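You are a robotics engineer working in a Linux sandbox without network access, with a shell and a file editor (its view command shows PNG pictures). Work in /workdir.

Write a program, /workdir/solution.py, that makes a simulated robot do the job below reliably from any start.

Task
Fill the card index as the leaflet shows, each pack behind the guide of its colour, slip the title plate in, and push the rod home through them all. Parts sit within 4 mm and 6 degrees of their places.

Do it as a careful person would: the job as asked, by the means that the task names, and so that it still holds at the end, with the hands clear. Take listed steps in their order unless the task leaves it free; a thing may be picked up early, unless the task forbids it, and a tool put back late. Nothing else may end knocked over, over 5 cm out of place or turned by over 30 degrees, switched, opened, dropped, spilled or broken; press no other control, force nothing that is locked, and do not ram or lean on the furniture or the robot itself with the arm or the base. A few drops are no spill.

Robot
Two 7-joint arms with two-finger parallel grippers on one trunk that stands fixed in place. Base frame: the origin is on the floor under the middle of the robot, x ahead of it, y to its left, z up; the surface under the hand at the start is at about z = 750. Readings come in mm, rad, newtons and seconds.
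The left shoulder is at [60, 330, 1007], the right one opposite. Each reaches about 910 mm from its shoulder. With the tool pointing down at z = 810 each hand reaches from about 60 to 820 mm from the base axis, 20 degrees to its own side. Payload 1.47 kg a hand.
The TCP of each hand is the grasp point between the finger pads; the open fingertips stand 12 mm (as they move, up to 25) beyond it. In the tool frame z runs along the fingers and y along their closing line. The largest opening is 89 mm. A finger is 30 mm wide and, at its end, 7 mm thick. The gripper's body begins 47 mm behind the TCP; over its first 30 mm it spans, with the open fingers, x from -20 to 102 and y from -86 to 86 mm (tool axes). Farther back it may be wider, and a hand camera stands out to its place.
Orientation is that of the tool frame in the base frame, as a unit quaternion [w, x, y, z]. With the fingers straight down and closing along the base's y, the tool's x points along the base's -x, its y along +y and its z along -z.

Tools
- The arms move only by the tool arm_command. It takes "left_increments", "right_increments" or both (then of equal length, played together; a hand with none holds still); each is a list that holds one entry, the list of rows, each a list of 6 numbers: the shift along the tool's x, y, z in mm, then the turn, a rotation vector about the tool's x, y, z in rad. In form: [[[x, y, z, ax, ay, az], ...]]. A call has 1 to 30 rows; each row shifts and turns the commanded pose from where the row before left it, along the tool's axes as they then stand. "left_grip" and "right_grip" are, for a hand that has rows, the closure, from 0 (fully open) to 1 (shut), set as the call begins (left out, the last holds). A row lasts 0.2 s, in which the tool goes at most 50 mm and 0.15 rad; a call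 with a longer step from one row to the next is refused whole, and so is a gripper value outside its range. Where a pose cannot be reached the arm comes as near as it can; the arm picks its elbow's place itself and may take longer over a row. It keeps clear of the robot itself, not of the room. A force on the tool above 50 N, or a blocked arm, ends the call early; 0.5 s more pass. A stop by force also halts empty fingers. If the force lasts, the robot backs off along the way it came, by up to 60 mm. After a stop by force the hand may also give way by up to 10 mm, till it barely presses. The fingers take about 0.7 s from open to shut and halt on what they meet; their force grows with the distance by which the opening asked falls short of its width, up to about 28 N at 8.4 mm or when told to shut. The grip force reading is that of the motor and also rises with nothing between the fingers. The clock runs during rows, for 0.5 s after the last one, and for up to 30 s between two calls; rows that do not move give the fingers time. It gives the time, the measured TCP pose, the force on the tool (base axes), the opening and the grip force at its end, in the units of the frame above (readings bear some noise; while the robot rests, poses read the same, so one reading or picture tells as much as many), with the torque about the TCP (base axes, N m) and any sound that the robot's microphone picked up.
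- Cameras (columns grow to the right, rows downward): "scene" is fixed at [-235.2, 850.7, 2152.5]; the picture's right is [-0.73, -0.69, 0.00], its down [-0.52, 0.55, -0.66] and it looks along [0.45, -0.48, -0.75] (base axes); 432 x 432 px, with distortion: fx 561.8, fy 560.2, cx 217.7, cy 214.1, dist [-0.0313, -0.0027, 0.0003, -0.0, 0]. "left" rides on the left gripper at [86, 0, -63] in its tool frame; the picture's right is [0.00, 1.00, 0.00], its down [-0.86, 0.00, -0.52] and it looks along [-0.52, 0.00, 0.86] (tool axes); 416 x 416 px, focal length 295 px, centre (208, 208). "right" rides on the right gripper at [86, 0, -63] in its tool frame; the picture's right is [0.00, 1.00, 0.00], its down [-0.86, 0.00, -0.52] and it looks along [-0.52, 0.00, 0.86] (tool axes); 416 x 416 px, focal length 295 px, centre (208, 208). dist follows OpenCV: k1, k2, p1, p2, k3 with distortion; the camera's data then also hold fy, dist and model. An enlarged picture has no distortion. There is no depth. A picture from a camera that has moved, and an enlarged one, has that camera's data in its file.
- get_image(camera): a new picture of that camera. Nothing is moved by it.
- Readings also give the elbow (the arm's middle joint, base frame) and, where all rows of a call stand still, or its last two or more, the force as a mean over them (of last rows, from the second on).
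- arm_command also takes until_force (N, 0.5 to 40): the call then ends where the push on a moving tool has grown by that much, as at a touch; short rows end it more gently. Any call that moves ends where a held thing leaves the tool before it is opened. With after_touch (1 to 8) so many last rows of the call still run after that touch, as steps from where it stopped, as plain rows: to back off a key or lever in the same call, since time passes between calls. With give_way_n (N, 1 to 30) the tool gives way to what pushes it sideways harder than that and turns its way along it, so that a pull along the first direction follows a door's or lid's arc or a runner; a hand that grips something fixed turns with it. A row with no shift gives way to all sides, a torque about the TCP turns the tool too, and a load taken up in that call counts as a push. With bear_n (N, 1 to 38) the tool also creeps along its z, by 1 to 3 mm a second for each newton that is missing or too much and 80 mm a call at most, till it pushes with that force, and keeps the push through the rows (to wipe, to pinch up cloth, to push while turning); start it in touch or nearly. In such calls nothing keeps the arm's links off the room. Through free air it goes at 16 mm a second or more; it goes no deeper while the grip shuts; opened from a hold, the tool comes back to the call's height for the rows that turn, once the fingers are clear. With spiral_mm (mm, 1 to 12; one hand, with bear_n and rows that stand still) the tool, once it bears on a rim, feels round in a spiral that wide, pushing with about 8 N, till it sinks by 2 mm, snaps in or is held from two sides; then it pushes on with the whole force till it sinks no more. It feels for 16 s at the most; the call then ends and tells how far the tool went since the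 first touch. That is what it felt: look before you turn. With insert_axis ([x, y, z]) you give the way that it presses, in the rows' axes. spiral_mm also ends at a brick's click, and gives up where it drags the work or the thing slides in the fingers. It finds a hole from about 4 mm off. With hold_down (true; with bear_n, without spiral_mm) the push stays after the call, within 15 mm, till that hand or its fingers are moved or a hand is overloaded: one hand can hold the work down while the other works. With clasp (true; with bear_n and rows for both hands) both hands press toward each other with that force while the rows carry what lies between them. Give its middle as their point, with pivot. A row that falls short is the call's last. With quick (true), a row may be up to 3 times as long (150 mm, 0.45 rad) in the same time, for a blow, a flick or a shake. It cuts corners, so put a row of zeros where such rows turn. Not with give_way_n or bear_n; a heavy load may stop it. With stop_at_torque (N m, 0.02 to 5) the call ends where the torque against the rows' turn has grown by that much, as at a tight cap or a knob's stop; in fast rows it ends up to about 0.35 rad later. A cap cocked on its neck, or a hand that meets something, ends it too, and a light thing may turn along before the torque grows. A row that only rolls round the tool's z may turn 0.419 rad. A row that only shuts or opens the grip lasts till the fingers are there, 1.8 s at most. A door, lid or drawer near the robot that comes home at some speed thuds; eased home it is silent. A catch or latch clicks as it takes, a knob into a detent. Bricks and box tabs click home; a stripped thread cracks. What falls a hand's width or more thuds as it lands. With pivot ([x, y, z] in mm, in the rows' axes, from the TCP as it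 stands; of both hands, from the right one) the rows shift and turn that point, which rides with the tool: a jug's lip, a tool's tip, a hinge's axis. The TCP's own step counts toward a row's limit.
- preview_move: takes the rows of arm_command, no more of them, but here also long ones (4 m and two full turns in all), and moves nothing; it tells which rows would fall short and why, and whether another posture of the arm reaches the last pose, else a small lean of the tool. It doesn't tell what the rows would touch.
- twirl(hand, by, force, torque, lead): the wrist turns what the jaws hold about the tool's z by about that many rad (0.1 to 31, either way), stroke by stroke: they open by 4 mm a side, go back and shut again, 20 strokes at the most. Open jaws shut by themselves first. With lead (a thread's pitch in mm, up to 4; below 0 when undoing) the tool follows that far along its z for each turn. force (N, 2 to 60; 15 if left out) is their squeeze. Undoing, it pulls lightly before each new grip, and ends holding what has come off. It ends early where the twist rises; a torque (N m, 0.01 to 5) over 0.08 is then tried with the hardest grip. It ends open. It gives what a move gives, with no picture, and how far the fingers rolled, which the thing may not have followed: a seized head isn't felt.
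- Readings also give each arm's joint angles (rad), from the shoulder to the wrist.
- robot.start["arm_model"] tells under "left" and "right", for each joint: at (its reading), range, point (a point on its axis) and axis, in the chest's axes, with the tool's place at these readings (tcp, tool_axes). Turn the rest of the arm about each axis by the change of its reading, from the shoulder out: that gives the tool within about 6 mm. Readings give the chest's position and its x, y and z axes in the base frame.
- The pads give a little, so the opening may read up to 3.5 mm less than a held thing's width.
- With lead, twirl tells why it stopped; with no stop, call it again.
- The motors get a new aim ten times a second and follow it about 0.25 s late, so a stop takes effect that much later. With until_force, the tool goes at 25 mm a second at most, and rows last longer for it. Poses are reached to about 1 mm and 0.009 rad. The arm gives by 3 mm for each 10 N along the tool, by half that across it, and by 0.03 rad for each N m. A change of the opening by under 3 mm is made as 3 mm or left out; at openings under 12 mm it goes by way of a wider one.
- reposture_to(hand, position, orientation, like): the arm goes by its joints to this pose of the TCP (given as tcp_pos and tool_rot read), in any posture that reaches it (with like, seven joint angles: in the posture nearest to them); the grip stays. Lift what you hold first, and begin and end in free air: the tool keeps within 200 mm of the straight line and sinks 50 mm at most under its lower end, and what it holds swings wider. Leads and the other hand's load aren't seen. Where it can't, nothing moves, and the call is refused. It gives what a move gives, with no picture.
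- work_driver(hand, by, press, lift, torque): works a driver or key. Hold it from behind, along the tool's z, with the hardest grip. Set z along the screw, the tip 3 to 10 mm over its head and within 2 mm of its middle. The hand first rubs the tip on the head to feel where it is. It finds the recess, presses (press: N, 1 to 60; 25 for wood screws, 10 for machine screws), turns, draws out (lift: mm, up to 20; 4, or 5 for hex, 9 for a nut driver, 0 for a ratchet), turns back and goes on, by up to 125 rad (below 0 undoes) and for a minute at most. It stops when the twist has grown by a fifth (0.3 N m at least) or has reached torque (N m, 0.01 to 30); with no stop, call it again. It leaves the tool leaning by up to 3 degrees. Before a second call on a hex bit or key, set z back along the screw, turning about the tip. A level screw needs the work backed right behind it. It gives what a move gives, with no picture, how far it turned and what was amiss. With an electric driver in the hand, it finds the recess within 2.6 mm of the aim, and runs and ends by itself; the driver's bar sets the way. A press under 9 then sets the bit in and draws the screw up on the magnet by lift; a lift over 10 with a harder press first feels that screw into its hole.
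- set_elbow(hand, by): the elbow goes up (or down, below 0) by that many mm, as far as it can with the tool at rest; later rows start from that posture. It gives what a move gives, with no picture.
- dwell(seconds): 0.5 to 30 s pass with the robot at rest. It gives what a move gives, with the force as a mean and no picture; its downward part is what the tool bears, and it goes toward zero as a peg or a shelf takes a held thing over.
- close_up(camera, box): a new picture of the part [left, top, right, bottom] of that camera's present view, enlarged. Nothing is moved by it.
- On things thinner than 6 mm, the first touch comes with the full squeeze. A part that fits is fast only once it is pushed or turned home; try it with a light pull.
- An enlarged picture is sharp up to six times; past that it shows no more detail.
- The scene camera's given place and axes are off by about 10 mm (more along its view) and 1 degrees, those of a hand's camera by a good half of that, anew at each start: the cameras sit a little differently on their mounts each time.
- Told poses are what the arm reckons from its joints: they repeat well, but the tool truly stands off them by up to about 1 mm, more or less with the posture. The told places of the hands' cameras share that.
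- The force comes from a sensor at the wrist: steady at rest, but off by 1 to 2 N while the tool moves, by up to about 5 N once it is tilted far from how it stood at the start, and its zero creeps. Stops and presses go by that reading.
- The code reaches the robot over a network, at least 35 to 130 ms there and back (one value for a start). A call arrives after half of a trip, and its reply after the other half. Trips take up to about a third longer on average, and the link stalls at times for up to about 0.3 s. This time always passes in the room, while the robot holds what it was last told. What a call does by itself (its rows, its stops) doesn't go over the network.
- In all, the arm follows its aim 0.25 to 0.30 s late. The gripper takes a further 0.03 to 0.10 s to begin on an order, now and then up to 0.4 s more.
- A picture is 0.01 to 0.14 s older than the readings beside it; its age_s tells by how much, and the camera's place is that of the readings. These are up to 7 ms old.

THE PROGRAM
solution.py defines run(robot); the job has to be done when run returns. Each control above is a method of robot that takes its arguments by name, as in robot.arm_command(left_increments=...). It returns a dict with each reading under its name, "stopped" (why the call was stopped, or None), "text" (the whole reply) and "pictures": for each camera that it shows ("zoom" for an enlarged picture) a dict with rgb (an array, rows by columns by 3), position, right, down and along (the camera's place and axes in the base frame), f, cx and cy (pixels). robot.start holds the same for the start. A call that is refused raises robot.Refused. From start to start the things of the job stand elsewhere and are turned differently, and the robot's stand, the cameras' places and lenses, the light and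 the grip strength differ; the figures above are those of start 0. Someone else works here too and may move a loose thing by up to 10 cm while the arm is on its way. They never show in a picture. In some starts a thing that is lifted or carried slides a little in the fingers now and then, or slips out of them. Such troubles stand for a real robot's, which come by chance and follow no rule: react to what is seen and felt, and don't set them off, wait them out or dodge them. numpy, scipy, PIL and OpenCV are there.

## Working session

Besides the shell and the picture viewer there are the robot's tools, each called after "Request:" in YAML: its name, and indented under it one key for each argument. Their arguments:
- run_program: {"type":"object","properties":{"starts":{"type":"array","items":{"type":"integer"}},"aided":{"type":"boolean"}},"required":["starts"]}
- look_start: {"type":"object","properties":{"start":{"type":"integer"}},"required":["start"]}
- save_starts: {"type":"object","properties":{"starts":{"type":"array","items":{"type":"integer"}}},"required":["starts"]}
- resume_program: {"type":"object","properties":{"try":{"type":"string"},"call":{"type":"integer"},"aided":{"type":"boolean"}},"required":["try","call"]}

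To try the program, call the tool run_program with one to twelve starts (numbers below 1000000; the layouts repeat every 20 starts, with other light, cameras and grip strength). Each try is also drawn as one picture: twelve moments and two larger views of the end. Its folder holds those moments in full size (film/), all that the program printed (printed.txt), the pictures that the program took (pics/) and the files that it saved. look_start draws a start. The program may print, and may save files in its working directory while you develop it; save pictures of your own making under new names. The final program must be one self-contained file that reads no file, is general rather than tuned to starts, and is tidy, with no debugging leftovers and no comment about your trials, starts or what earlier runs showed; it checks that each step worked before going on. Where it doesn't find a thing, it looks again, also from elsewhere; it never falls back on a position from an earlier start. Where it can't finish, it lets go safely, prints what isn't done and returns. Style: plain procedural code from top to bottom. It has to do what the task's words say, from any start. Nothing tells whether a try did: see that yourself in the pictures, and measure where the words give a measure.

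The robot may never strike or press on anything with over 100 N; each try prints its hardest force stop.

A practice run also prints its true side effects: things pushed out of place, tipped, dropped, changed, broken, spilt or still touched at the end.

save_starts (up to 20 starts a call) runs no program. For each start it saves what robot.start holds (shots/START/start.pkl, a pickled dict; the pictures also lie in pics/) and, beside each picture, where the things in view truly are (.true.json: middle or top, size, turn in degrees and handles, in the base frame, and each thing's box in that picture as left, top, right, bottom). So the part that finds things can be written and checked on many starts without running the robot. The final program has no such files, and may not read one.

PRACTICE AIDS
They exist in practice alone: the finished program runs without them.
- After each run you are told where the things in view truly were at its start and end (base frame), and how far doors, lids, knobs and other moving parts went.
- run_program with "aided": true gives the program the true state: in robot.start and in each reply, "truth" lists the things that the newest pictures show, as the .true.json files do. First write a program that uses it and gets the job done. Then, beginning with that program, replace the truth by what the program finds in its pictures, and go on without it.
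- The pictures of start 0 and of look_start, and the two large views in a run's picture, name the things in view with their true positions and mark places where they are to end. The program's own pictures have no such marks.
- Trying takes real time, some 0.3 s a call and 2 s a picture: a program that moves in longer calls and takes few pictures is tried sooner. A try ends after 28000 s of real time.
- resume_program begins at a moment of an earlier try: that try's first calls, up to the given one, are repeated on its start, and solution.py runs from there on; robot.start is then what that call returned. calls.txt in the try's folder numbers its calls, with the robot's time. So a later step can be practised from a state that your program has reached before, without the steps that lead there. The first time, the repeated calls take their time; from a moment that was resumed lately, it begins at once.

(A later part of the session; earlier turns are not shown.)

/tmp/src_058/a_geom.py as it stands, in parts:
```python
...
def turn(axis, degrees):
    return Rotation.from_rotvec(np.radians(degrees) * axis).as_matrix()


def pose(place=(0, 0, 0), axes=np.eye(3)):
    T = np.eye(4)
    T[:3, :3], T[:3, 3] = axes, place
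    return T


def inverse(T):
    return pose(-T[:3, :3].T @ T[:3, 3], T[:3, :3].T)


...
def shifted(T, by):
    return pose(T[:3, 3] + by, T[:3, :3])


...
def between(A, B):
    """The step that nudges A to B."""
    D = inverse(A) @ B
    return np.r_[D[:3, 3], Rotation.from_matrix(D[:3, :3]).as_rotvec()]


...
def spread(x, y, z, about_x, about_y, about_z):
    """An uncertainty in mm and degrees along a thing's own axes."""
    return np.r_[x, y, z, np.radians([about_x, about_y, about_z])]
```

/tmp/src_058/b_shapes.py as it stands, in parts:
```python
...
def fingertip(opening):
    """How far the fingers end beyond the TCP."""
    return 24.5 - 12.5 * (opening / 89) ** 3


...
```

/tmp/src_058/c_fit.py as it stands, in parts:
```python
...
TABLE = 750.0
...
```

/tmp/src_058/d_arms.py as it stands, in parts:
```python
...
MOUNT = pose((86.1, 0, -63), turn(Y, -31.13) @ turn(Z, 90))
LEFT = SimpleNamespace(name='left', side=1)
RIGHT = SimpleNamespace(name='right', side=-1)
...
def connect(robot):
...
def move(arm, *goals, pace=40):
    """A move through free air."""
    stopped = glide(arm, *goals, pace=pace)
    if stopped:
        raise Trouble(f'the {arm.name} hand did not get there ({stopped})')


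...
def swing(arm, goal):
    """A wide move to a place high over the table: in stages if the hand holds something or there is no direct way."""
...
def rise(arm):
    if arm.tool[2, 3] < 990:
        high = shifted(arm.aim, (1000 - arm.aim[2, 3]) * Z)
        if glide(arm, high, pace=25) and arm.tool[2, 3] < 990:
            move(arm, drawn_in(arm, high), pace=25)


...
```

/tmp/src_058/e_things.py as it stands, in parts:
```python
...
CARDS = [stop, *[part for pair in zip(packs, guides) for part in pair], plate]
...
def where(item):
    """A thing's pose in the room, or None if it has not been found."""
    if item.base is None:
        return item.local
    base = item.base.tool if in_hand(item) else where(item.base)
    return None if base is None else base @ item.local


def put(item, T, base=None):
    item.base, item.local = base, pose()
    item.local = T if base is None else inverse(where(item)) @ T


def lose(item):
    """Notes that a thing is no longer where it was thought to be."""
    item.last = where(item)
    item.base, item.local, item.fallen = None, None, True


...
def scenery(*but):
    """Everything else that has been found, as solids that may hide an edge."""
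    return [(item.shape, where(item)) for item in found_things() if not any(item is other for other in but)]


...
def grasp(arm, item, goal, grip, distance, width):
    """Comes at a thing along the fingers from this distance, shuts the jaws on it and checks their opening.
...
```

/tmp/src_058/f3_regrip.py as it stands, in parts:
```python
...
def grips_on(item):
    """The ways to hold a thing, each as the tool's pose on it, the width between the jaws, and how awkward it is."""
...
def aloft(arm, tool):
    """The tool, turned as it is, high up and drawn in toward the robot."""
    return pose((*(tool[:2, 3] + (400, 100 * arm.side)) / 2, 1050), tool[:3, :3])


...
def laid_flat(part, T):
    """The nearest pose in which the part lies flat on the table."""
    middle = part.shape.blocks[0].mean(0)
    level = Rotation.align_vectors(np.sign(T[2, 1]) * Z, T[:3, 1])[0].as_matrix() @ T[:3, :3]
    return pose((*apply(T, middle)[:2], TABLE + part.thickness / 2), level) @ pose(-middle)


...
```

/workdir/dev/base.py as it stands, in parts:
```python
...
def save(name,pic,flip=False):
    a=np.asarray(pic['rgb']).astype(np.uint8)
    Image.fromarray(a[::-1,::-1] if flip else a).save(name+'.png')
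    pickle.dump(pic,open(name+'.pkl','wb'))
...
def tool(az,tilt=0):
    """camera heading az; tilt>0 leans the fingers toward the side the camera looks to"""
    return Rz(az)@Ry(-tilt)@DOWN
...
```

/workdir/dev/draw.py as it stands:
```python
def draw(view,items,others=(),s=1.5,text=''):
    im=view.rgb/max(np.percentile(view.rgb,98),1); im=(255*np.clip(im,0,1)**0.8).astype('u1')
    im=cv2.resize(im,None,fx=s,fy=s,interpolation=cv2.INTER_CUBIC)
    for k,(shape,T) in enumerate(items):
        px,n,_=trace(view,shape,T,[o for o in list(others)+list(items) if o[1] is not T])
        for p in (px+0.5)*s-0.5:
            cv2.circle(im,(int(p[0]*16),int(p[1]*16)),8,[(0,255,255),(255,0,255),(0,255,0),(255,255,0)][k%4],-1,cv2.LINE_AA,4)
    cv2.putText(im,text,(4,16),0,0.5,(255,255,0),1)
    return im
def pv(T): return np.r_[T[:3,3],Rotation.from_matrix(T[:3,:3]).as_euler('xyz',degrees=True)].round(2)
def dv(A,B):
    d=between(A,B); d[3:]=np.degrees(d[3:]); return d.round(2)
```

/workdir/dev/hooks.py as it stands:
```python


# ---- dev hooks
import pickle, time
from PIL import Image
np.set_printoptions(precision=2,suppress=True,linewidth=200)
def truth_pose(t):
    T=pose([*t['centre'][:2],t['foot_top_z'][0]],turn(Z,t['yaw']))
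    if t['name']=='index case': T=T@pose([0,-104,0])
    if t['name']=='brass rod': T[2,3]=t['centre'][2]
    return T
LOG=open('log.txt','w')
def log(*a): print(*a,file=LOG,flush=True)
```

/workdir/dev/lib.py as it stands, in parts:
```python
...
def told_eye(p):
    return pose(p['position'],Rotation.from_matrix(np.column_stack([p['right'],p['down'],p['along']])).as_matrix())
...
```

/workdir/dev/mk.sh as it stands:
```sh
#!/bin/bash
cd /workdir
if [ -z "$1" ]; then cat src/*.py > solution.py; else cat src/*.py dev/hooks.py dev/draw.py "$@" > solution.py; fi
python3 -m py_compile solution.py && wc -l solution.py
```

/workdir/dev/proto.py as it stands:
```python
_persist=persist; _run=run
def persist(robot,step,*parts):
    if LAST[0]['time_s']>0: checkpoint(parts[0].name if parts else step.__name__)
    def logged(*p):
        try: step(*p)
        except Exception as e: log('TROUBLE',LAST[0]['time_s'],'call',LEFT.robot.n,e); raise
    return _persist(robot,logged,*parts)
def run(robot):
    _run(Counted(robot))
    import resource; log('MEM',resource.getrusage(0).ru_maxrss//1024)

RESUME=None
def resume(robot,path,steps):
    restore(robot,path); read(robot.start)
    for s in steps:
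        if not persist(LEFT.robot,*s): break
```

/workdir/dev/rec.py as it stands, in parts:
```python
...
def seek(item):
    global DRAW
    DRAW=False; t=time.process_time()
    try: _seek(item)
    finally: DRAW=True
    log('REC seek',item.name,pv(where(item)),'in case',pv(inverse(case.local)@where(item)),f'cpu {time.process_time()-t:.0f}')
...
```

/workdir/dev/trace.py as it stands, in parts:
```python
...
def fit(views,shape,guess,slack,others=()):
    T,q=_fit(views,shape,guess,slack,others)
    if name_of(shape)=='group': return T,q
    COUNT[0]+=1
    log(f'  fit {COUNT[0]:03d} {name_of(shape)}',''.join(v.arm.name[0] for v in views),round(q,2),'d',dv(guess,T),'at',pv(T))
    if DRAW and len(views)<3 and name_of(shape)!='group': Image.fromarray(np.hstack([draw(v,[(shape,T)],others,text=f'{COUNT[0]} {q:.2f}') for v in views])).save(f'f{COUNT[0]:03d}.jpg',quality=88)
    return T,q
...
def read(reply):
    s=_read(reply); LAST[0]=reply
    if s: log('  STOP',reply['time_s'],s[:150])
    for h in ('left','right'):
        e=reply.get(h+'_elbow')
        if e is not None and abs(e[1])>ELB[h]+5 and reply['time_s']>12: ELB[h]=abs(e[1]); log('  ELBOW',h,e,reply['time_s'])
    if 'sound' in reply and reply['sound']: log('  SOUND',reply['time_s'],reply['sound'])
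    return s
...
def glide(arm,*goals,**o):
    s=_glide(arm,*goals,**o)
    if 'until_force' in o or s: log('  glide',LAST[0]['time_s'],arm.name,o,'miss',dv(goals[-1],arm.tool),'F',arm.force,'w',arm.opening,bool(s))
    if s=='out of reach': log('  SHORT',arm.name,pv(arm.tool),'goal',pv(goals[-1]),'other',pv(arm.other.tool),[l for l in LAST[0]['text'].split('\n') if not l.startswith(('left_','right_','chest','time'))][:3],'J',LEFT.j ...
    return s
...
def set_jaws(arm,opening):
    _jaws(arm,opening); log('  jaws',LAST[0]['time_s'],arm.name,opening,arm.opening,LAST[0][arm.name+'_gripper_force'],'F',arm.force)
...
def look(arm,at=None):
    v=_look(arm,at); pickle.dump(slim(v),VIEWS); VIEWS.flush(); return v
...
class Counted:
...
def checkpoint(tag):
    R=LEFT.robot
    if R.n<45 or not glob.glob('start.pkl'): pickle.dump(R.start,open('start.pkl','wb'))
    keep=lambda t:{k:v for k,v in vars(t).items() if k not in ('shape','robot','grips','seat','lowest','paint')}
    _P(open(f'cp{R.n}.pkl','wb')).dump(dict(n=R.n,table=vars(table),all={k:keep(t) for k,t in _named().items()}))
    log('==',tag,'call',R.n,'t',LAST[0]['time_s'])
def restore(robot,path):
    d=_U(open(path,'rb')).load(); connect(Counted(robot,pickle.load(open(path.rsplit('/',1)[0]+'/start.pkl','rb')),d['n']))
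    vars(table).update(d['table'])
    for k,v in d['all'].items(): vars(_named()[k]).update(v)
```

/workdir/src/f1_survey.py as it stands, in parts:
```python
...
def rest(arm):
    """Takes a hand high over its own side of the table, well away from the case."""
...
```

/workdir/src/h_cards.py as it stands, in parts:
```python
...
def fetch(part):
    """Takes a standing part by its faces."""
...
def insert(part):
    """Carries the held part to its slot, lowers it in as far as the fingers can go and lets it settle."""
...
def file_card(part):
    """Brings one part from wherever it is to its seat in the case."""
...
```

```bash
cd /workdir; for f in runs/039_start22[0-3]/log.txt runs/039_start21[89]/log.txt; do echo "## $f"; grep -A14 "REC plan.*w77" $f | grep "REC plan\|jaws\|TROUBLE\|glide" | cut -c1-170 | head -14; done | head -100; cat dev/drop2.py; cat dev/lib.py; cat dev/rsum.sh
```

```text
## runs/039_start220/log.txt
REC plan 1 cpu 0 ('right', 'w77.5 at [38. -8. 39.] dir [ 0.4 -0.9  0. ] cam [0.9 0.4 0. ]', 89.0, array([1., 0.]))
  jaws 775.7 right 89 88.8 0.1 F [-0.4 -0.3 -0.1]
  glide 787.7 right {'pace': 3, 'until_force': 4} miss [ 0.11 -0.1   0.24 -0.07  0.19  0.07] F [-0.2 -0.2  0.1] w 88.8 False
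  jaws 791.0 right 71.5 76.8 16.4 F [-5.3 -0.1 14.5]
  jaws 794.3 right 0 76.8 27.3 F [-0.5 -0.2 -0.4]
  jaws 809.5 left 16.4 16.8 0.0 F [-0.4  0.1  0.6]
  glide 820.7 left {'pace': 3, 'until_force': 4} miss [-0.11 -0.53  0.2  -0.16  0.11 -0.14] F [-0.5  0.1  0.2] w 16.8 False
  jaws 822.0 left 0 2.4 24.9 F [-0.3  0.   0.5]
  jaws 823.2 right 90.8 88.8 0.0 F [-0.1  0.   0.1]
## runs/039_start221/log.txt
REC plan 1 cpu 0 ('right', 'w77.5 at [-19.   2.  39.] dir [-0.  1. -0.] cam [ 1.  0. -0.]', 89.0, array([1., 0.]))
  jaws 439.3 right 89 88.7 0.0 F [-0.4  0.  -0.5]
  glide 447.6 right {'pace': 3, 'until_force': 4} miss [ 0.01 -0.41  0.05  0.1  -0.05 -0.03] F [ 0.   0.1 -0.3] w 88.7 False
  jaws 450.7 right 71.5 77.1 21.5 F [-0.5  0.3 11. ]
  jaws 454.0 right 0 77.1 27.5 F [ 0.2  0.  -0.6]
  jaws 469.3 left 16.4 17.3 0.0 F [-0.2 -0.7 -0.1]
  glide 484.8 left {'pace': 3, 'until_force': 4} miss [ 0.6  -0.23 -0.66  0.19 -0.09 -0.13] F [-0.1 -0.8  0.2] w 17.3 False
  jaws 487.0 left 0 2.9 24.7 F [0.2 1.4 0.4]
## runs/039_start222/log.txt
REC plan 1 cpu 0 ('right', 'w77.5 at [-38.  -2.  39.] dir [-0. -1.  0.] cam [ 1. -0.  0.]', 89.0, array([1., 0.]))
  jaws 510.4 right 89 88.8 0.0 F [-0.2  0.   0.2]
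  glide 518.9 right {'pace': 3, 'until_force': 4} miss [ 0.18  0.03 -0.05 -0.02  0.16  0.31] F [-0.2 -0.3  0.1] w 88.8 False
  jaws 522.2 right 71.5 77.3 15.5 F [-1.6  0.4 13.5]
  jaws 525.5 right 0 77.0 26.8 F [ 0.  -0.1  0.1]
  jaws 547.3 left 16.4 16.6 0.0 F [ 0.2 -0.4  0.1]
  glide 558.0 left {'pace': 3, 'until_force': 4} miss [-0.07 -0.66 -0.01  0.02 -0.04  0.16] F [-0.1 -0.4  0.3] w 16.6 False
  jaws 559.2 left 0 2.2 24.7 F [ 0.4 -0.1  0.5]
  jaws 560.4 right 91.0 88.4 0.1 F [-0.6 -0.6  0.3]
## runs/039_start223/log.txt
REC plan 1 cpu 0 ('right', 'w77.5 at [-19.  -2.  39.] dir [ 0. -1.  0.] cam [-1. -0. -0.]', 89.0, array([1., 0.]))
  jaws 617.4 right 89 88.9 0.0 F [-0.3 -0.2  0.5]
  glide 625.4 right {'pace': 3, 'until_force': 4} miss [ 0.06 -0.26  0.17  0.2  -0.17  0.31] F [-0.2  0.1  0.5] w 88.9 False
  jaws 627.2 right 0 76.8 27.7 F [-0.7  0.   3.6]
  jaws 630.4 right 0 76.8 27.7 F [-0.2  0.   0.3]
  glide 632.5 right {'pace': 8} miss [-2.18 -2.45 13.95  0.12 -0.08  0.23] F [-0.2 -0.4  0.7] w 23.1 True
TROUBLE 632.5 call 385 the right hand did not get there (stopped in row 8 (right hand): the held thing left the tool; the commanded pose is now the measured one)
  jaws 649.5 left 16.4 17.6 0.1 F [ 0.1 -0.1  0.3]
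TROUBLE 654.2 call 399 the green guide is not seen in the fingers
  jaws 655.8 left 89 88.9 0.1 F [ 0.3 -0.2 -0.1]
REC plan 1 cpu 0 ('right', 'w77.5 at [38. -2. 39.] dir [ 0. -1.  0.] cam [-1. -0. -0.]', 89.0, array([1., 0.]))
  jaws 697.9 right 89 88.9 0.0 F [-0.3  0.2  0.4]
  glide 706.1 right {'pace': 3, 'until_force': 4} miss [ 0.86 -0.35  0.24  0.05  0.02  0.05] F [-0.4  0.3  0.4] w 88.9 False
  jaws 707.7 right 0 0.0 22.1 F [ 2.5 -1.3 10.3]
## runs/039_start218/log.txt
REC plan 1 cpu 0 ('right', 'w77.5 at [38. -2. 39.] dir [ 0. -1.  0.] cam [-1. -0. -0.]', 89.0, array([1., 0.]))
  jaws 892.6 right 89 88.8 0.1 F [ 1.1 -0.5  0.5]
  glide 900.6 right {'pace': 3, 'until_force': 4} miss [-0.05  0.19  0.01 -0.04  0.09  0.03] F [ 0.9 -0.7  0.9] w 88.8 False
  jaws 902.3 right 0 76.8 27.6 F [ 0.7 -0.5  3. ]
  jaws 905.5 right 0 76.8 28.3 F [ 1.3 -0.6  0.2]
  jaws 921.8 left 16.4 17.7 0.1 F [0.5 1.3 0.2]
  glide 932.5 left {'pace': 3, 'until_force': 4} miss [ 0.03 -0.23  0.22  0.16  0.06  0.19] F [0.7 1.1 0.3] w 17.7 False
  jaws 933.9 left 0 2.3 24.7 F [0.7 1.6 0.4]
  jaws 935.1 right 90.8 88.8 0.1 F [ 1.1 -0.8  0.6]
## runs/039_start219/log.txt
REC plan 1 cpu 0 ('right', 'w77.5 at [-0. -8. 39.] dir [ 0. -1.  0.] cam [-1. -0. -0.]', 89.0, array([1., 0.]))
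  jaws 325.0 right 89 88.8 0.1 F [ 0.6 -0.4 -0.5]
  glide 336.3 right {'pace': 3, 'until_force': 4} miss [-0.08  0.04 -0.43  0.22 -0.15  0.15] F [ 0.4 -0.5 -0.5] w 88.8 False
  jaws 338.0 right 0 77.0 27.0 F [ 0.3 -0.1  3.9]
  jaws 341.2 right 0 77.0 27.6 F [ 0.5 -0.3 -0.7]
  jaws 357.5 left 16.4 17.0 0.1 F [2.3 1.3 1.2]
  glide 368.2 left {'pace': 3, 'until_force': 4} miss [-0.78 -0.03 -0.69 -0.28  0.13 -0.18] F [2.1 1.3 1.1] w 17.0 False
  jaws 369.4 left 0 3.0 23.7 F [3.4 3.3 1.1]
  jaws 370.6 right 91.0 88.8 0.0 F [-1.   0.4 -0.5]
REC plan 1 cpu 0 ('right', 'w77.5 at [-38.  -2.  39.] dir [ 0. -1.  0.] cam [-1. -0. -0.]', 89.0, array([1., 0.]))
  jaws 909.3 right 89 88.8 0.0 F [ 0.8 -0.4 -0.5]
  glide 917.1 right {'pace': 3, 'until_force': 4} miss [ 0.78 -0.11 -0.1  -0.01 -0.1   0.37] F [ 0.6 -0.3 -0.3] w 88.8 False
  jaws 919.1 right 0 0.0 21.9 F [0.5 1.  5. ]
  jaws 921.6 right 88.8 88.8 0.1 F [ 0.8 -0.4 -0.3]
_run2=run
def run(robot):
    rnd=np.random.default_rng(start_seed(robot))
    for k in rnd.choice(range(2,13,2),2,replace=False): DROPS[CARDS[k].name]=rnd.integers(11,19)
    DROPS[CARDS[rnd.choice(range(1,13,2))].name]=rnd.integers(9,20)
    DROPS['title plate']=rnd.integers(10,20); DROPS['rod']=rnd.choice([3,6,10,14,18,24])
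    log('DROPS',DROPS); _run2(robot)
import glob, pickle, json, time, sys
from PIL import Image
for _f in sorted(glob.glob('/workdir/src/*.py')):
    exec(compile(open(_f).read(),_f,'exec'))
exec(open('/workdir/dev/draw.py').read())
def told_eye(p):
    return pose(p['position'],Rotation.from_matrix(np.column_stack([p['right'],p['down'],p['along']])).as_matrix())
def truth_pose(t):
    T=pose([*t['centre'][:2],t['foot_top_z'][0]],turn(Z,t['yaw']))
    if t['name']=='index case': T=T@pose([0,-104,0])
    if t['name']=='brass rod': T[2,3]=t['centre'][2]
    return T
def sheet(ims,cols,out='/workdir/v/a.png'):
    ims=list(ims)
    while len(ims)%cols: ims.append(ims[0]*0)
    Image.fromarray(np.vstack([np.hstack(ims[i:i+cols]) for i in range(0,len(ims),cols)])).save(out)
np.set_printoptions(precision=2,suppress=True,linewidth=170)
def fat(d):
    v=view_of(d,d['eye']); v.tool=d['tool']; v.arm={'left':LEFT,'right':RIGHT}[d['hand']]
    v.hands=[(SimpleNamespace(blocks=b),T) for b,T in d['hands']]; return v
def refine(shape,samples,minw=15,prior=3.0,mirror=True):
    """samples: (views, T, others, slack). Offsets of each model line, with all poses free."""
    E=shape.edges; ax=abs(E[:,3:6]).argmax(1); P=E[:,:3].copy(); sg=np.ones((len(E),3))
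    if mirror: sg[:,0]=np.where(P[:,0]<0,-1,1); sg[ax==0,0]=0; P[:,0]=abs(P[:,0])
    P[np.arange(len(E)),ax]=0
    keys,gid=np.unique(np.c_[ax,P.round(1)],axis=0,return_inverse=True); G=len(keys)
    rows=[]
    for views,T,others,slack in samples:
        T,q=fit(views,shape,T,slack,others)
        if q<0.45: continue
        A=[]
        for v in views:
            rays=E[:,:3]-apply(inverse(T),v.eye[:3,3]); sl=np.linalg.norm(np.cross(E[:,3:6],rays/np.linalg.norm(rays,axis=1,keepdims=True)),axis=1)
            keep=unhidden(v,apply(T,E[:,:3]),[(shape,T),*others])&(sl>0.2)
            px,n,g=trace(v,shape,T,others)
            if len(px)!=keep.sum() or not len(px): continue
            pk,off=edge_peaks(v,px,n,np.arange(-5,5.1,.5)); A.append((g,pk,off,gid[keep],sg[keep]))
        if A: rows.append(([np.concatenate(c) for c in zip(*A)],slack))
    D=np.zeros((G,3)); steps=np.zeros((len(rows),6))
    for width in (2,1.5,1.2,1,.8,.7,.7):
        N=6*len(rows); H=np.zeros((3*G+N,)*2); b=np.zeros(3*G+N); W=np.zeros(G); C=np.zeros(G)
        for k,((g,pk,off,id_,s),slack) in enumerate(rows):
            pred=g@steps[k]+(g[:,:3]*s*D[id_]).sum(1)
            m=pk*np.exp(-.5*((off-pred[:,None])/width)**2); j=np.arange(len(g)),m.argmax(1); w=m[j]
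            J=np.zeros((len(g),3*G+6)); 
            for c in range(3): J[np.arange(len(g)),3*id_+c]=g[:,c]*s[:,c]
            J[:,3*G:]=g; idx=np.r_[np.arange(3*G),3*G+6*k+np.arange(6)]
            H[np.ix_(idx,idx)]+=(J.T*w)@J; b[idx]+=(J.T*w)@off[j]; np.add.at(W,id_,w); np.add.at(C,id_,1)
            H[idx[-6:],idx[-6:]]+=1/slack**2
        H[np.arange(3*G),np.arange(3*G)]+=prior
        x=np.linalg.solve(H,b); D=x[:3*G].reshape(G,3); steps=x[3*G:].reshape(-1,6)
    print(len(rows),'fits')
    for k,d,w,c in zip(keys,D,W,C):
        if c>minw: print('xyz'[int(k[0])],k[1:],'->',(k[1:]+d).round(2),'seen',round(w/c,2),int(c))
def load_overview(r,calibrated=True):
    D=pickle.load(open(r+'/overview.pkl','rb')); V=[fat(d) for d in D['views']]
    for v in V: v.eye=v.tool@(D['mounts'][v.arm.name] if calibrated else MOUNT)
    TR=D['truth']
    def named(n):
        out=[]
        for T in sorted([truth_pose(t) for t in TR if t['name']==n],key=lambda T:T[1,3]):
            if not out or apart(out[-1],T)[0]>3: out.append(T)
        return out
    P=named('index pack'); G=named('tab guide'); t={}
    t['case']=named('index case')[0]; t['back stop']=named('back stop')[0]; t['rod']=named('brass rod')[0]
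    t['rack']=P[0]@pose((0,90,-8)); t['sorter']=named('title plate')[0]@pose((0,-96,-8))
    for c,y in zip('yellow pink orange grey green blue'.split(),RACK_SLOTS): t[c+' pack']=t['rack']@y
    for c,y in zip('blue grey green orange yellow pink'.split(),SORTER_SLOTS): t[c+' guide']=t['sorter']@y; t['cradle']=t['rod']@pose((0,7,-20))
    t['title plate']=t['sorter']@pose((0,96,8))
    return V,t,D
GOOD=[r for r in sorted(glob.glob('/workdir/runs/01[7-9]_*')) if r[-2:] not in('47','49') and glob.glob(r+'/overview.pkl')]
def load_views(run):
    f=open(f'/workdir/runs/{run}/views.pks','rb'); out=[]
    while True:
        try: out.append(pickle.load(f))
        except EOFError: return out
#!/bin/bash
for r in /workdir/runs/$1_*; do echo "## $(basename $r): $(tail -1 $r/printed.txt | cut -c1-80)"; grep -E '^(DROP |REC|TROUBLE)|SHORT|STOP' $r/log.txt | grep -v 'changed by as much' | grep -v 'TROUBLE.*held thing left' | sed 's/  */ /g; s/\(\.[0-9]\)[0-9]/\1/g' | cut -c1-${2:-150}; done
```

```bash
cd /workdir; ls shots | head -30 | tr '\n' ' '; python3 - <<'E'
from PIL import Image
import numpy as np,glob
ims=[np.array(Image.open(glob.glob(f'/workdir/shots/{s}/pics/*scene.png')[0]).convert('RGB')) for s in (0,1,2,4,5,7,9,11)]
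Image.fromarray(np.vstack([np.hstack(ims[:4]),np.hstack(ims[4:])])).save('v/a.png')
E
```

```text
0 1 10 1000 1001 1002 1003 1004 1005 1006 1007 1008 1009 1010 1011 1012 1013 1014 1015 1016 1017 1018 1019 1020 1021 1022 1023 1024 1025 1026 
```

View /workdir/v/a.png

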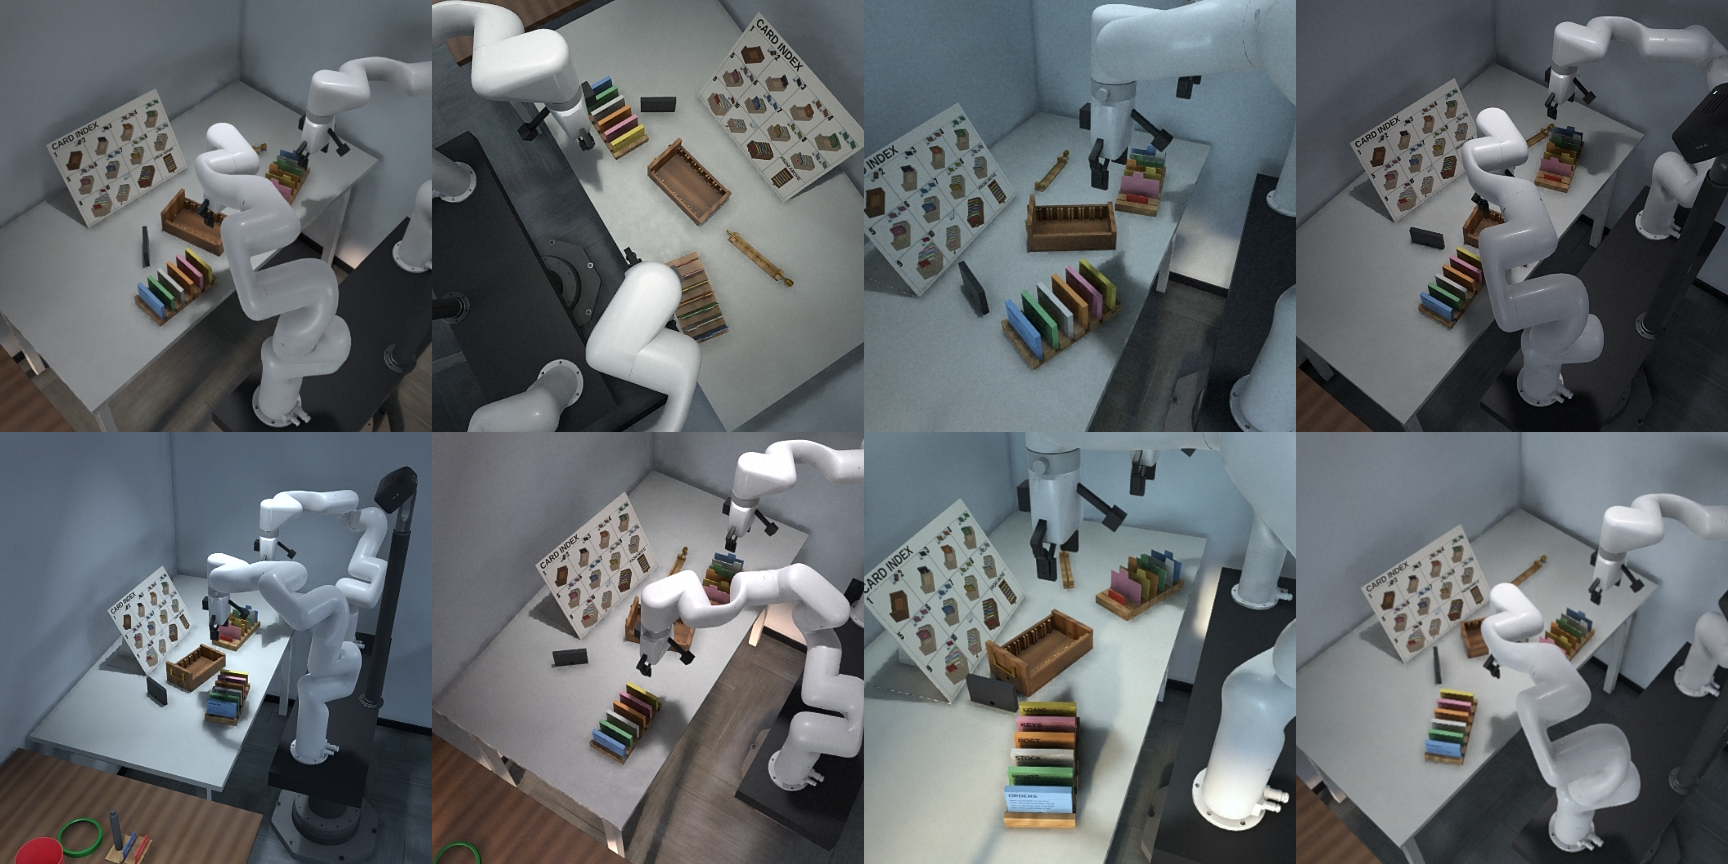

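```bash
cd /workdir; cat dev/drop.py; cat > /tmp/x.py <<'E'

def run(robot):
    robot=Counted(robot); connect(robot)
    steps=[(survey,),(turn_case,),*[(file_card,p) for p in CARDS[:6]]]
    for s in steps:
        if not persist(robot,*s): return
    checkpoint('pink guide')
    for k in range(4):
        CARDS[6].tries=k
        try: file_card(CARDS[6]); break
        except Trouble as e: log('TROUBLE',LAST[0]['time_s'],'call',robot.n,e); print(e); checkpoint('again')
E
dev/mk.sh dev/trace.py dev/proto.py dev/rec.py /tmp/x.py
```

```text
# ---- injected drops
_play=play; DROPS={}
def play(arm,rows,**o):
    held=[t for t in riders(arm) if DROPS.get(t.name) is not None]
    if held and arm.opening>1 and not any(k.endswith('_grip') for k in o):
        n=DROPS[held[0].name]; moving=sum(any(r) for r in rows)
        if n<moving:
            DROPS[held[0].name]=None
            if n and _play(arm,rows[:n],**o): return 'blocked'
            log('DROP',held[0].name,'at',pv(where(held[0])),'in case',pv(inverse(case.local)@where(held[0])) if held[0] is not case else '')
            _play(arm,(rows[n:n+2]+[STILL]*2)[:2],**{arm.name+'_grip':1-(arm.opening+8)/90})
            _play(arm,[STILL],**{arm.name+'_grip':1.0})
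            return 'the held thing left the tool'
        DROPS[held[0].name]-=moving
    return _play(arm,rows,**o)
def start_seed(robot): return int(robot.start['pictures']['left']['rgb'].sum())%100000
1933 solution.py
```

Request:
run_program:
  starts: [564]

```text
start 564: the program ran to its end; ended at 524 s after 327 calls; force stops 0; side effects: none; picture: runs/064_start564/film.png
truly, at the start (base frame, mm): index case middle [422.0, 20.0, 794.0], turned 102.0 degrees; index pack middle [417.0, 267.0, 795.0], turned 5.0 degrees; tab guide middle [469.0, -416.0, 805.0], turned 18.0 degrees; index pack middle [427.0, 159.0, 795.0], turned 5.0 degrees; tab guide middle [440.0, -325.0, 805.0], turned 18.0 degrees; index pack middle [411.0, 338.0, 795.0], turned 5.0 degrees; tab guide middle [479.0, -447.0, 805.0], turned 18.0 degrees; index pack middle [424.0, 195.0, 795.0], turned 5.0 degrees; tab guide middle [430.0, -295.0, 805.0], turned 18.0 degrees; index pack middle [414.0, 302.0, 795.0], turned 5.0 degrees; tab guide middle [459.0, -386.0, 805.0], turned 18.0 degrees; index pack middle [420.0, 231.0, 795.0], turned 5.0 degrees; tab guide middle [449.0, -356.0, 805.0], turned 18.0 degrees; back stop middle [598.0, 172.0, 785.0], turned 21.0 degrees; title plate middle [420.0, -264.0, 778.0], turned 18.0 degrees; brass rod middle [597.0, -377.0, 770.0], turned -14.0 degrees
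truly, at the end (base frame, mm): index case middle [484.0, 1.0, 794.0], turned -90.0 degrees; index pack middle [417.0, 267.0, 795.0], turned 5.0 degrees; tab guide middle [469.0, -416.0, 805.0], turned 18.0 degrees; index pack middle [427.0, 159.0, 795.0], turned 5.0 degrees; tab guide middle [440.0, -325.0, 805.0], turned 18.0 degrees; index pack middle [411.0, 338.0, 795.0], turned 5.0 degrees; tab guide middle [479.0, -447.0, 805.0], turned 18.0 degrees; index pack middle [499.0, 2.0, 795.0], turned -90.0 degrees; tab guide middle [484.0, 2.0, 805.0], turned -90.0 degrees; index pack middle [527.0, 1.0, 795.0], turned -90.0 degrees; tab guide middle [513.0, 2.0, 805.0], turned -90.0 degrees; index pack middle [555.0, 1.0, 795.0], turned -90.0 degrees; tab guide middle [541.0, 1.0, 805.0], turned -90.0 degrees; back stop middle [574.0, 1.0, 793.0], turned -90.0 degrees; title plate middle [420.0, -264.0, 778.0], turned 18.0 degrees; brass rod middle [597.0, -377.0, 770.0], turned -14.0 degrees
```

```bash
cd /workdir; grep -E "^==|TROUBLE|REC|STOP" runs/064_start564/log.txt | cut -c1-170; ls runs/064_start564/*.pkl; python3 - <<'E'
import sys; sys.path.insert(0,'/workdir/dev')
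import pickle,glob
class U(pickle.Unpickler):
    def persistent_load(s,k): return k
for r in sorted(glob.glob('/workdir/runs/0[3-6]*'))[::3]:
    c=sorted(glob.glob(r+'/cp*.pkl'))
    if len(c)>3:
        d=U(open(c[-1],'rb')).load(); L=d['all']['case']['local']
        print(r[-12:],d['table'],L[:2,3].round() if L is not None else None, d['all']['rack']['local'][:2,3].round(), d['all']['sorter']['local'][:2,3].round())
E
```

```text
== turn_case call 45 t 76.0
== back stop call 68 t 149.3
== orange pack call 106 t 205.8
== orange guide call 143 t 256.5
== green pack call 180 t 308.8
== green guide call 218 t 365.9
== pink pack call 254 t 416.7
== pink guide call 290 t 471.4
runs/064_start564/cp106.pkl
runs/064_start564/cp143.pkl
runs/064_start564/cp180.pkl
runs/064_start564/cp218.pkl
runs/064_start564/cp254.pkl
runs/064_start564/cp290.pkl
runs/064_start564/cp45.pkl
runs/064_start564/cp68.pkl
runs/064_start564/start.pkl
030_start209 {'edge': np.float64(231.0)} [380.  15.] [379. 391.] [ 358. -222.]
030_start212 {'edge': np.float64(429.0)} [479.  15.] [599. 333.] [ 645. -317.]
031_start215 {'edge': np.float64(330.0)} [420.  39.] [458. 381.] [ 516. -196.]
035_start218 {'edge': np.float64(330.0)} [419.  -0.] [456. 355.] [ 412. -274.]
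035_start221 {'edge': np.float64(381.0)} [471.   1.] [560. 250.] [ 486. -320.]
039_start218 {'edge': np.float64(330.0)} [419.  -1.] [457. 352.] [ 413. -274.]
039_start221 {'edge': np.float64(378.0)} [467.  -4.] [559. 252.] [ 487. -321.]
040_start300 {'edge': np.float64(381.0)} [468.  -9.] [491. 281.] [ 539. -261.]
040_start303 {'edge': np.float64(279.0)} [379. -11.] [438. 216.] [ 414. -248.]
040_start306 {'edge': np.float64(231.0)} [380.  -1.] [332. 271.] [ 385. -299.]
041_start303 {'edge': np.float64(279.0)} [380. -27.] [438. 217.] [ 413. -248.]
042_start211 {'edge': np.float64(378.0)} [463.  69.] [527. 331.] [ 472. -150.]
043_start211 {'edge': np.float64(378.0)} [469.  88.] [526. 331.] [ 473. -150.]
043_start306 {'edge': np.float64(231.0)} [379.  -3.] [331. 271.] [ 386. -299.]
043_start310 {'edge': np.float64(204.0)} [381.  -2.] [515. 274.] [ 566. -312.]
044_start310 {'edge': np.float64(381.0)} [470.   0.] [515. 274.] [ 566. -312.]
045_start313 {'edge': np.float64(429.0)} [478.  16.] [559. 446.] [ 617. -265.]
045_start316 {'edge': np.float64(330.0)} [421.  -1.] [521. 398.] [ 423. -249.]
047_start502 {'edge': np.float64(330.0)} [421.  33.] [465. 316.] [ 467. -200.]
060_start548 {'edge': np.float64(231.0)} [378.   2.] [376. 445.] [ 353. -221.]
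```

```bash
cd /workdir; cat > /tmp/x.py <<'E'

def lay(part,place,yaw):
    fetch(part); arm=part.base
    move(arm,shifted(arm.aim,25*Z),shifted(arm.aim,130*Z),pace=20)
    T=pose((*place,TABLE+4),turn(Z,yaw)@turn(X,20))
    move(arm,shifted(T,120*Z)@inverse(part.local),T@inverse(part.local),pace=20)
    set_jaws(arm,60); lose(part); move(arm,shifted(arm.aim,40*Z),pace=10); rise(arm)
def run(robot):
    restore(robot,'/workdir/runs/064_start564/cp290.pkl'); read(robot.start)
    g=CARDS[6]; lay(g,(540,-140),10); seek(g); checkpoint('flat')
    arm=RIGHT; rest(LEFT); T=laid_flat(g,where(g))
    def pinch(x,heading):
        return [gr for gr,w,_ in grips_on(g) if w>70 and (T@gr)[2,2]<-.99 and abs(gr[0,3]-x)<1 and (T@gr)[2,3]-fingertip(w)>TABLE-2 and (T@gr)[0,0]*heading>0][0]
    first=True
    for k in range(10):
        grip=pinch([-37.5,37.5][k%2],-1)
        if first: swing(arm,aloft(arm,T@grip)); first=False
        set_jaws(arm,89)
        for h in (90,45):
            move(arm,shifted(T@grip,h*Z)); T,s=fit([look(arm)],g.shape,T,spread(6,1,6,.5,4,.5)*(1 if h>50 else .3),scenery(g)); T=laid_flat(g,T)
        try:
            grasp(arm,g,T@grip,grip,16,77.5)
            log('ROT',between(T@grip,arm.tool).round(3),LAST[0]['right_moment'])
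            glide(arm,shifted(arm.aim,25*Z),pace=4); log('UP',arm.opening)
            set_jaws(arm,0); look(arm); log('RES',k,arm.opening)
            glide(arm,shifted(T@grip,2*Z),pace=4); set_jaws(arm,89)
        except Trouble as e: log('RES',k,e)
        put(g,T)
E
dev/mk.sh dev/trace.py dev/proto.py dev/rec.py /tmp/x.py
```

```text
1950 solution.py
```

Request:
resume_program:
  try: "064_start564"
  call: 290

```text
start 564: the program ran to its end; ended at 753 s after 225 calls; force stops 0; side effects: none; picture: runs/065_start564/film.png
truly, at the start (base frame, mm): index case middle [422.0, 20.0, 794.0], turned 102.0 degrees; index pack middle [417.0, 267.0, 795.0], turned 5.0 degrees; tab guide middle [469.0, -416.0, 805.0], turned 18.0 degrees; index pack middle [427.0, 159.0, 795.0], turned 5.0 degrees; tab guide middle [440.0, -325.0, 805.0], turned 18.0 degrees; index pack middle [411.0, 338.0, 795.0], turned 5.0 degrees; tab guide middle [479.0, -447.0, 805.0], turned 18.0 degrees; index pack middle [424.0, 195.0, 795.0], turned 5.0 degrees; tab guide middle [430.0, -295.0, 805.0], turned 18.0 degrees; index pack middle [414.0, 302.0, 795.0], turned 5.0 degrees; tab guide middle [459.0, -386.0, 805.0], turned 18.0 degrees; index pack middle [420.0, 231.0, 795.0], turned 5.0 degrees; tab guide middle [449.0, -356.0, 805.0], turned 18.0 degrees; back stop middle [598.0, 172.0, 785.0], turned 21.0 degrees; title plate middle [420.0, -264.0, 778.0], turned 18.0 degrees; brass rod middle [597.0, -377.0, 770.0], turned -14.0 degrees
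truly, at the end (base frame, mm): index case middle [484.0, 1.0, 794.0], turned -90.0 degrees; index pack middle [417.0, 267.0, 795.0], turned 5.0 degrees; index pack middle [427.0, 159.0, 795.0], turned 5.0 degrees; tab guide middle [440.0, -325.0, 805.0], turned 18.0 degrees; index pack middle [411.0, 338.0, 795.0], turned 5.0 degrees; index pack middle [499.0, 2.0, 795.0], turned -90.0 degrees; tab guide middle [534.0, -183.0, 751.0], turned 11.0 degrees; index pack middle [527.0, 1.0, 795.0], turned -90.0 degrees; tab guide middle [512.0, 2.0, 805.0], turned -90.0 degrees; index pack middle [555.0, 1.0, 795.0], turned -90.0 degrees; tab guide middle [541.0, 1.0, 805.0], turned -90.0 degrees; back stop middle [574.0, 1.0, 793.0], turned -90.0 degrees; title plate middle [420.0, -264.0, 778.0], turned 18.0 degrees; brass rod middle [597.0, -377.0, 770.0], turned -14.0 degrees; rod rest middle [598.0, -370.0, 761.0], turned -14.0 degrees; guide sorter middle [449.0, -356.0, 763.0], turned 18.0 degrees
```

```bash
cd /workdir; grep -E "^==|TROUBLE|REC|STOP|RES|UP|ROT|jaws.* (71|0 )" runs/065_start564/log.txt | cut -c1-170
```

```text
  jaws 489.0 right 0 2.4 16.9 F [-0.2 -0.2  0.8]
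REC seek pink guide [ 538.59 -134.66  751.32   90.42    0.3    10.53] in case [135.72 159.02   1.42  90.38   0.23 100.79] cpu 6
== flat call 340 t 545.6
  jaws 564.4 right 71.5 76.8 18.9 F [-2.6  0.1 12.3]
ROT [-1.41  0.64 -0.45  0.   -0.   -0.  ] [-0.16, 0.18, 0.01]
UP 76.8
  jaws 567.6 right 0 76.8 18.6 F [-0.2  0.2  0.4]
RES 0 76.8
  jaws 583.9 right 71.5 76.8 19.2 F [-4.6 -1.4 13.2]
ROT [-2.02 -0.23 -0.35  0.   -0.   -0.  ] [-0.13, 0.14, 0.07]
UP 76.8
  jaws 587.1 right 0 76.8 18.4 F [-0.5  0.2  0.9]
RES 1 76.8
  jaws 603.5 right 71.5 77.2 18.9 F [-2.4 -0.3 12.3]
ROT [-1.65  0.46 -0.35  0.   -0.    0.  ] [-0.06, 0.18, 0.11]
UP 76.8
  jaws 606.8 right 0 76.8 18.1 F [-0.5  0.4  0.6]
RES 2 76.8
  jaws 626.4 right 71.5 76.8 19.2 F [-2.5  0.  11.5]
ROT [-1.82  0.46 -0.25  0.   -0.    0.  ] [-0.13, 0.19, 0.02]
UP 76.8
  jaws 629.6 right 0 76.8 17.8 F [-0.7  0.   0.6]
RES 3 76.8
  jaws 645.9 right 71.5 77.2 18.6 F [-3.3  0.5 12.5]
ROT [-1.78  0.46 -0.45 -0.    0.   -0.  ] [-0.13, 0.11, -0.03]
UP 77.2
  jaws 649.1 right 0 77.2 17.7 F [-0.9  0.1  0.4]
RES 4 77.2
  jaws 667.0 right 71.5 76.8 19.2 F [-2.5  0.1 10.5]
ROT [-2.49  0.91 -0.55  0.   -0.   -0.  ] [0.18, -0.04, -0.02]
UP 76.8
  jaws 670.1 right 0 76.8 18.4 F [-0.9  0.4  0.9]
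RES 5 76.8
  jaws 686.6 right 71.5 77.2 19.1 F [-4.2  0.7 14.7]
ROT [-1.92  1.36 -0.55  0.   -0.01 -0.  ] [0.03, 0.11, -0.02]
UP 76.8
  jaws 689.8 right 0 76.8 17.8 F [-0.8  0.2  1. ]
RES 6 76.8
  jaws 706.5 right 71.5 77.2 18.7 F [-4.4 -1.  13. ]
ROT [-1.46  0.36 -0.55 -0.   -0.   -0.  ] [0.05, 0.01, -0.02]
UP 77.2
  jaws 709.7 right 0 77.2 18.0 F [-0.2 -0.1  0.7]
RES 7 77.2
  jaws 713.8 right 89 88.7 0.1 F [-0.4  0.3  1.3]
  jaws 714.8 right 89 88.7 0.0 F [-0.5  0.4  1.3]
  jaws 726.0 right 71.5 77.2 19.1 F [-3.7 -1.6 13.5]
ROT [-1.32  0.38 -0.35 -0.    0.    0.  ] [-0.03, 0.05, 0.04]
UP 77.2
  jaws 729.2 right 0 77.2 17.9 F [-0.5 -0.1  0.7]
RES 8 77.2
  jaws 745.6 right 71.5 76.8 19.1 F [-2.5  0.1 11. ]
ROT [-1.84  1.29 -0.55  0.   -0.   -0.  ] [-0.06, 0.13, -0.01]
UP 76.8
  jaws 748.8 right 0 76.8 18.3 F [-0.3 -0.1  0.5]
RES 9 76.8
```

```bash
cd /workdir; cat dev/t43.py | head -30; cat > dev/t44.py <<'E'
exec(open('/workdir/dev/lib.py').read())
def pic(run,n):
    f=glob.glob(f'/workdir/runs/{run}/pics/{n:03d}_*.json')[0]; d=json.load(open(f)); d['rgb']=np.array(Image.open(f[:-5]+'.png').convert('RGB')); return d
for n in [474,526,575,623,669,718,766,818,868,930,978,1025,1071,1117,1163,1249,1296,1342]:
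    d=pic('063_start564',n); tool=told_eye(d)@inverse(MOUNT)
    print(n,(tool@pose(45*Z))[:3,3].round(1),'dir',tool[:3,2].round(3),'cam',tool[:3,0].round(2))
E
python3 dev/t44.py; sed -n 470,530p runs/063_start564/calls.txt | awk '{printf "%s:%s:%s  ",$1,$2,substr($4,1,5)}'; grep "REC\|fit.*pink guide" runs/065_start564/log.txt | head -12 | cut -c1-150
```

```text
exec(open('/workdir/dev/lib.py').read())
D=load_views('060_start548'); M={d['hand']:inverse(d['tool'])@d['eye'] for d in D[12:]}
P0=pickle.load(open('/workdir/runs/060_start548/start.pkl','rb'))
TOLD={h:inverse(pose(P0[h+'_tcp_pos'],Rotation.from_quat(P0[h+'_tool_rot'],scalar_first=True).as_matrix()))@told_eye(P0['pictures'][h]) for h in M}
def pic(n,hand,opening=17):
    f=glob.glob(f'/workdir/runs/059_start548/pics/{n:03d}_*.png')[0]; j=json.load(open(f[:-3]+'json')); j['rgb']=np.array(Image.open(f).convert('RGB'))
    tool=told_eye(j)@inverse(TOLD[hand]); v=view_of(j,tool@M[hand]); v.tool=tool; v.hands=[(hand_shape(opening,2.5,False),tool)]; return v
v=pic(715,'right'); print(pv(v.tool))
S0=pose((352.86,-220.95,750),turn(Z,-15.11)); S,q=fit([v],SORTER,S0,spread(3,3,.5,.1,.1,2)); print('sorter',pv(S),q, dv(S0@SORTER_SLOTS[6],S@SORTER_SLOTS[6]))
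for name,B in (('old',S0),('new',S)):
    T,q=fit([v],PLATE,B@SORTER_SLOTS[6],spread(3.5,2,.5,.5,.3,1),[(SORTER,B)]); print(name,dv(S@SORTER_SLOTS[6],T),round(q,2),round(painted([v],PLATE,T,'red',[(SORTER,B)]),2))
V=[pic(n,'right',89) for n in (738,741,745,748,752,756,759,762)]
scenery=lambda *a:[(SORTER,S)]
FL=(np.eye(3),turn(X,180),turn(Y,180),turn(Z,180)); mid=pose(20*Z)
T,q=fit(V,PLATE,S@SORTER_SLOTS[6],spread(3,2,1,1,1,1),scenery()); print(q,pv(T))
for sub in (V[:4],V): print([round(marks_shown(sub,plate,T@mid@pose(axes=f)@inverse(mid))) for f in FL])
own=pic(790,'right',2.4); w=pic(792,'left',89); w.hands+=own.hands; scenery=lambda *a:[]
T,q=fit([w],PLATE,own.tool@inverse(plate.grips[0]),spread(4,1,4,.5,3,.5)); print(q,pv(T))
print([round(marks_shown([w],plate,T@mid@pose(axes=f)@inverse(mid))) for f in FL])
474 [ 458.9 -159.8  765.6] dir [-0.  0. -1.] cam [-0.98  0.2   0.  ]
526 [ 417.1 -115.7  765. ] dir [ 0.  0. -1.] cam [ 0.37 -0.93  0.  ]
575 [ 420.8 -114.3  765.6] dir [-0.01  0.   -1.  ] cam [ 0.34 -0.94 -0.01]
623 [ 440.2 -170.6  764.8] dir [-0.01 -0.   -1.  ] cam [ 0.33 -0.94 -0.  ]
669 [ 447.1 -186.7  764.7] dir [-0. -0. -1.] cam [-0.33  0.94 -0.  ]
718 [ 422.9 -154.   765.8] dir [-0.01  0.   -1.  ] cam [ 0.31 -0.95 -0.  ]
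766 [ 441.9 -185.2  765.5] dir [-0.01  0.01 -1.  ] cam [ 0.31 -0.95 -0.01]
818 [ 446.4 -152.6  766.1] dir [-0.01  0.01 -1.  ] cam [0.8 0.6 0. ]
868 [ 417.4 -157.4  766.4] dir [-0.01  0.01 -1.  ] cam [ 0.82  0.57 -0.  ]
930 [ 589.1 -138.6  765.8] dir [-0. -0. -1.] cam [-0.83  0.56  0.  ]
978 [ 606.1 -146.   765.1] dir [-0. -0. -1.] cam [-0.83  0.55  0.  ]
1025 [ 583.1 -146.8  766.1] dir [ 0.01  0.01 -1.  ] cam [ 0.83 -0.56 -0.  ]
1071 [ 570.6 -134.   765.8] dir [ 0.  0. -1.] cam [-0.83  0.56  0.  ]
1117 [ 572.9 -131.9  765. ] dir [ 0.    0.01 -1.  ] cam [ 0.83 -0.55 -0.  ]
1163 [ 606.2 -151.9  765.4] dir [-0.01 -0.   -1.  ] cam [ 0.83 -0.55 -0.  ]
1249 [ 594.3 -150.4  764.5] dir [-0.01  0.01 -1.  ] cam [-0.87  0.49  0.01]
1296 [ 561.8 -135.5  766.9] dir [ 0.  0. -1.] cam [ 0.86 -0.52  0.  ]
1342 [ 579.1 -141.2  765.6] dir [ 0.    0.01 -1.  ] cam [-0.86  0.51  0.  ]
470:744.5:repos  471:745.6:dwell  472:745.6:close  473:746.8:arm_c  474:749.3:repos  475:752.2:repos  476:754.9:repos  477:755.9:arm_c  478:759.5:arm_c  479:760.6:dwell  480:760.6:get_i  481:761.9:arm_c  482:763.5:arm_c  483:765.5:arm_c  484:766.7:arm_c  485:768.9:arm_c  486:770.6:arm_c  487:772.2:arm_c  488:774.0:arm_c  489:775.0:arm_c  490:777.6:arm_c  491:778.6:arm_c  492:779.4:repos  493:780.9:repos  494:782.0:dwell  495:782.0:get_i  496:784.0:repos  497:785.0:dwell  498:785.1:get_i  499:786.9:repos  500:788.0:dwell  501:788.0:get_i  502:790.4:repos  503:791.4:dwell  504:791.5:get_i  505:797.5:repos  506:802.2:repos  507:803.2:dwell  508:803.3:close  509:804.3:arm_c  510:806.3:repos  511:807.4:dwell  512:807.4:close  513:809.3:repos  514:810.4:dwell  515:810.4:close  516:811.5:arm_c  517:813.7:repos  518:814.7:dwell  519:814.8:close  520:816.0:arm_c  521:818.5:repos  522:821.2:repos  523:824.0:repos  524:825.3:arm_c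  525:828.7:arm_c  526:829.7:dwell  527:829.8:get_i  528:831.0:arm_c  529:833.0:arm_c  530:834.2:arm_c    fit 001 pink guide r 0.85 d [ 0.33  0.28  0.02  0.25 -0.02 -0.04] at [ 429.15 -294.58  758.02    0.25   -0.02   17.98]
  fit 002 pink guide r 0.8 d [-0.51 -0.07  0.07 -0.08  0.01  0.  ] at [ 428.68 -294.8   758.09    0.17   -0.01   17.98]
  fit 003 pink guide rrrr 0.29 d [-0.6   0.74  2.37  0.57 -0.14 -0.24] at [485.78   0.84 761.47   0.72  -0.16 -90.4 ]
  fit 004 pink guide rrrr 0.3 d [ 0.08  4.22 -1.7   2.04  0.9   0.08] at [ 539.42 -134.98  754.64   22.38    0.76   10.41]
  fit 005 pink guide rrrr 0.3 d [ 0.01  0.05  0.01  0.11 -0.01  0.  ] at [ 539.42 -134.93  754.66   22.49    0.76   10.41]
  fit 006 pink guide rrrr 0.3 d [ 1.05  1.38 -3.32 -6.64 -3.41 -1.48] at [ 429.32 -293.4   754.77   -6.61   -3.49   16.7 ]
  fit 007 pink guide rrrr 0.4 d [ 4.74 -2.78 -0.6  -1.92  0.7   0.29] at [ 434.68 -294.75  754.78   -8.54   -2.76   16.9 ]
  fit 008 pink guide rrrr 0.52 d [ 0.02  9.33 -6.26  0.89 -1.29 -0.22] at [494.38   0.18 752.87   1.04  -1.31 -90.4 ]
  fit 009 pink guide rrrr 0.53 d [ 0.03 -1.85  1.17 -1.37  0.01  0.35] at [496.21   0.23 754.07  -2.4    1.32  89.96]
  fit 010 pink guide rrrr 0.82 d [-0.    0.55  0.84  1.18 -0.47  0.07] at [ 538.63 -134.82  751.27   90.93   -0.31   10.56]
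  fit 011 pink guide rrrr 0.82 d [-0.01  0.06  0.01  0.06  0.02 -0.02] at [ 538.62 -134.83  751.32   90.99   -0.29   10.58]
  fit 012 pink guide rrrr 0.82 d [ 1.97 -4.26  1.02 -2.48 -0.65 -0.03] at [ 538.6  -134.84  751.49   91.14   -0.27   10.61]
```

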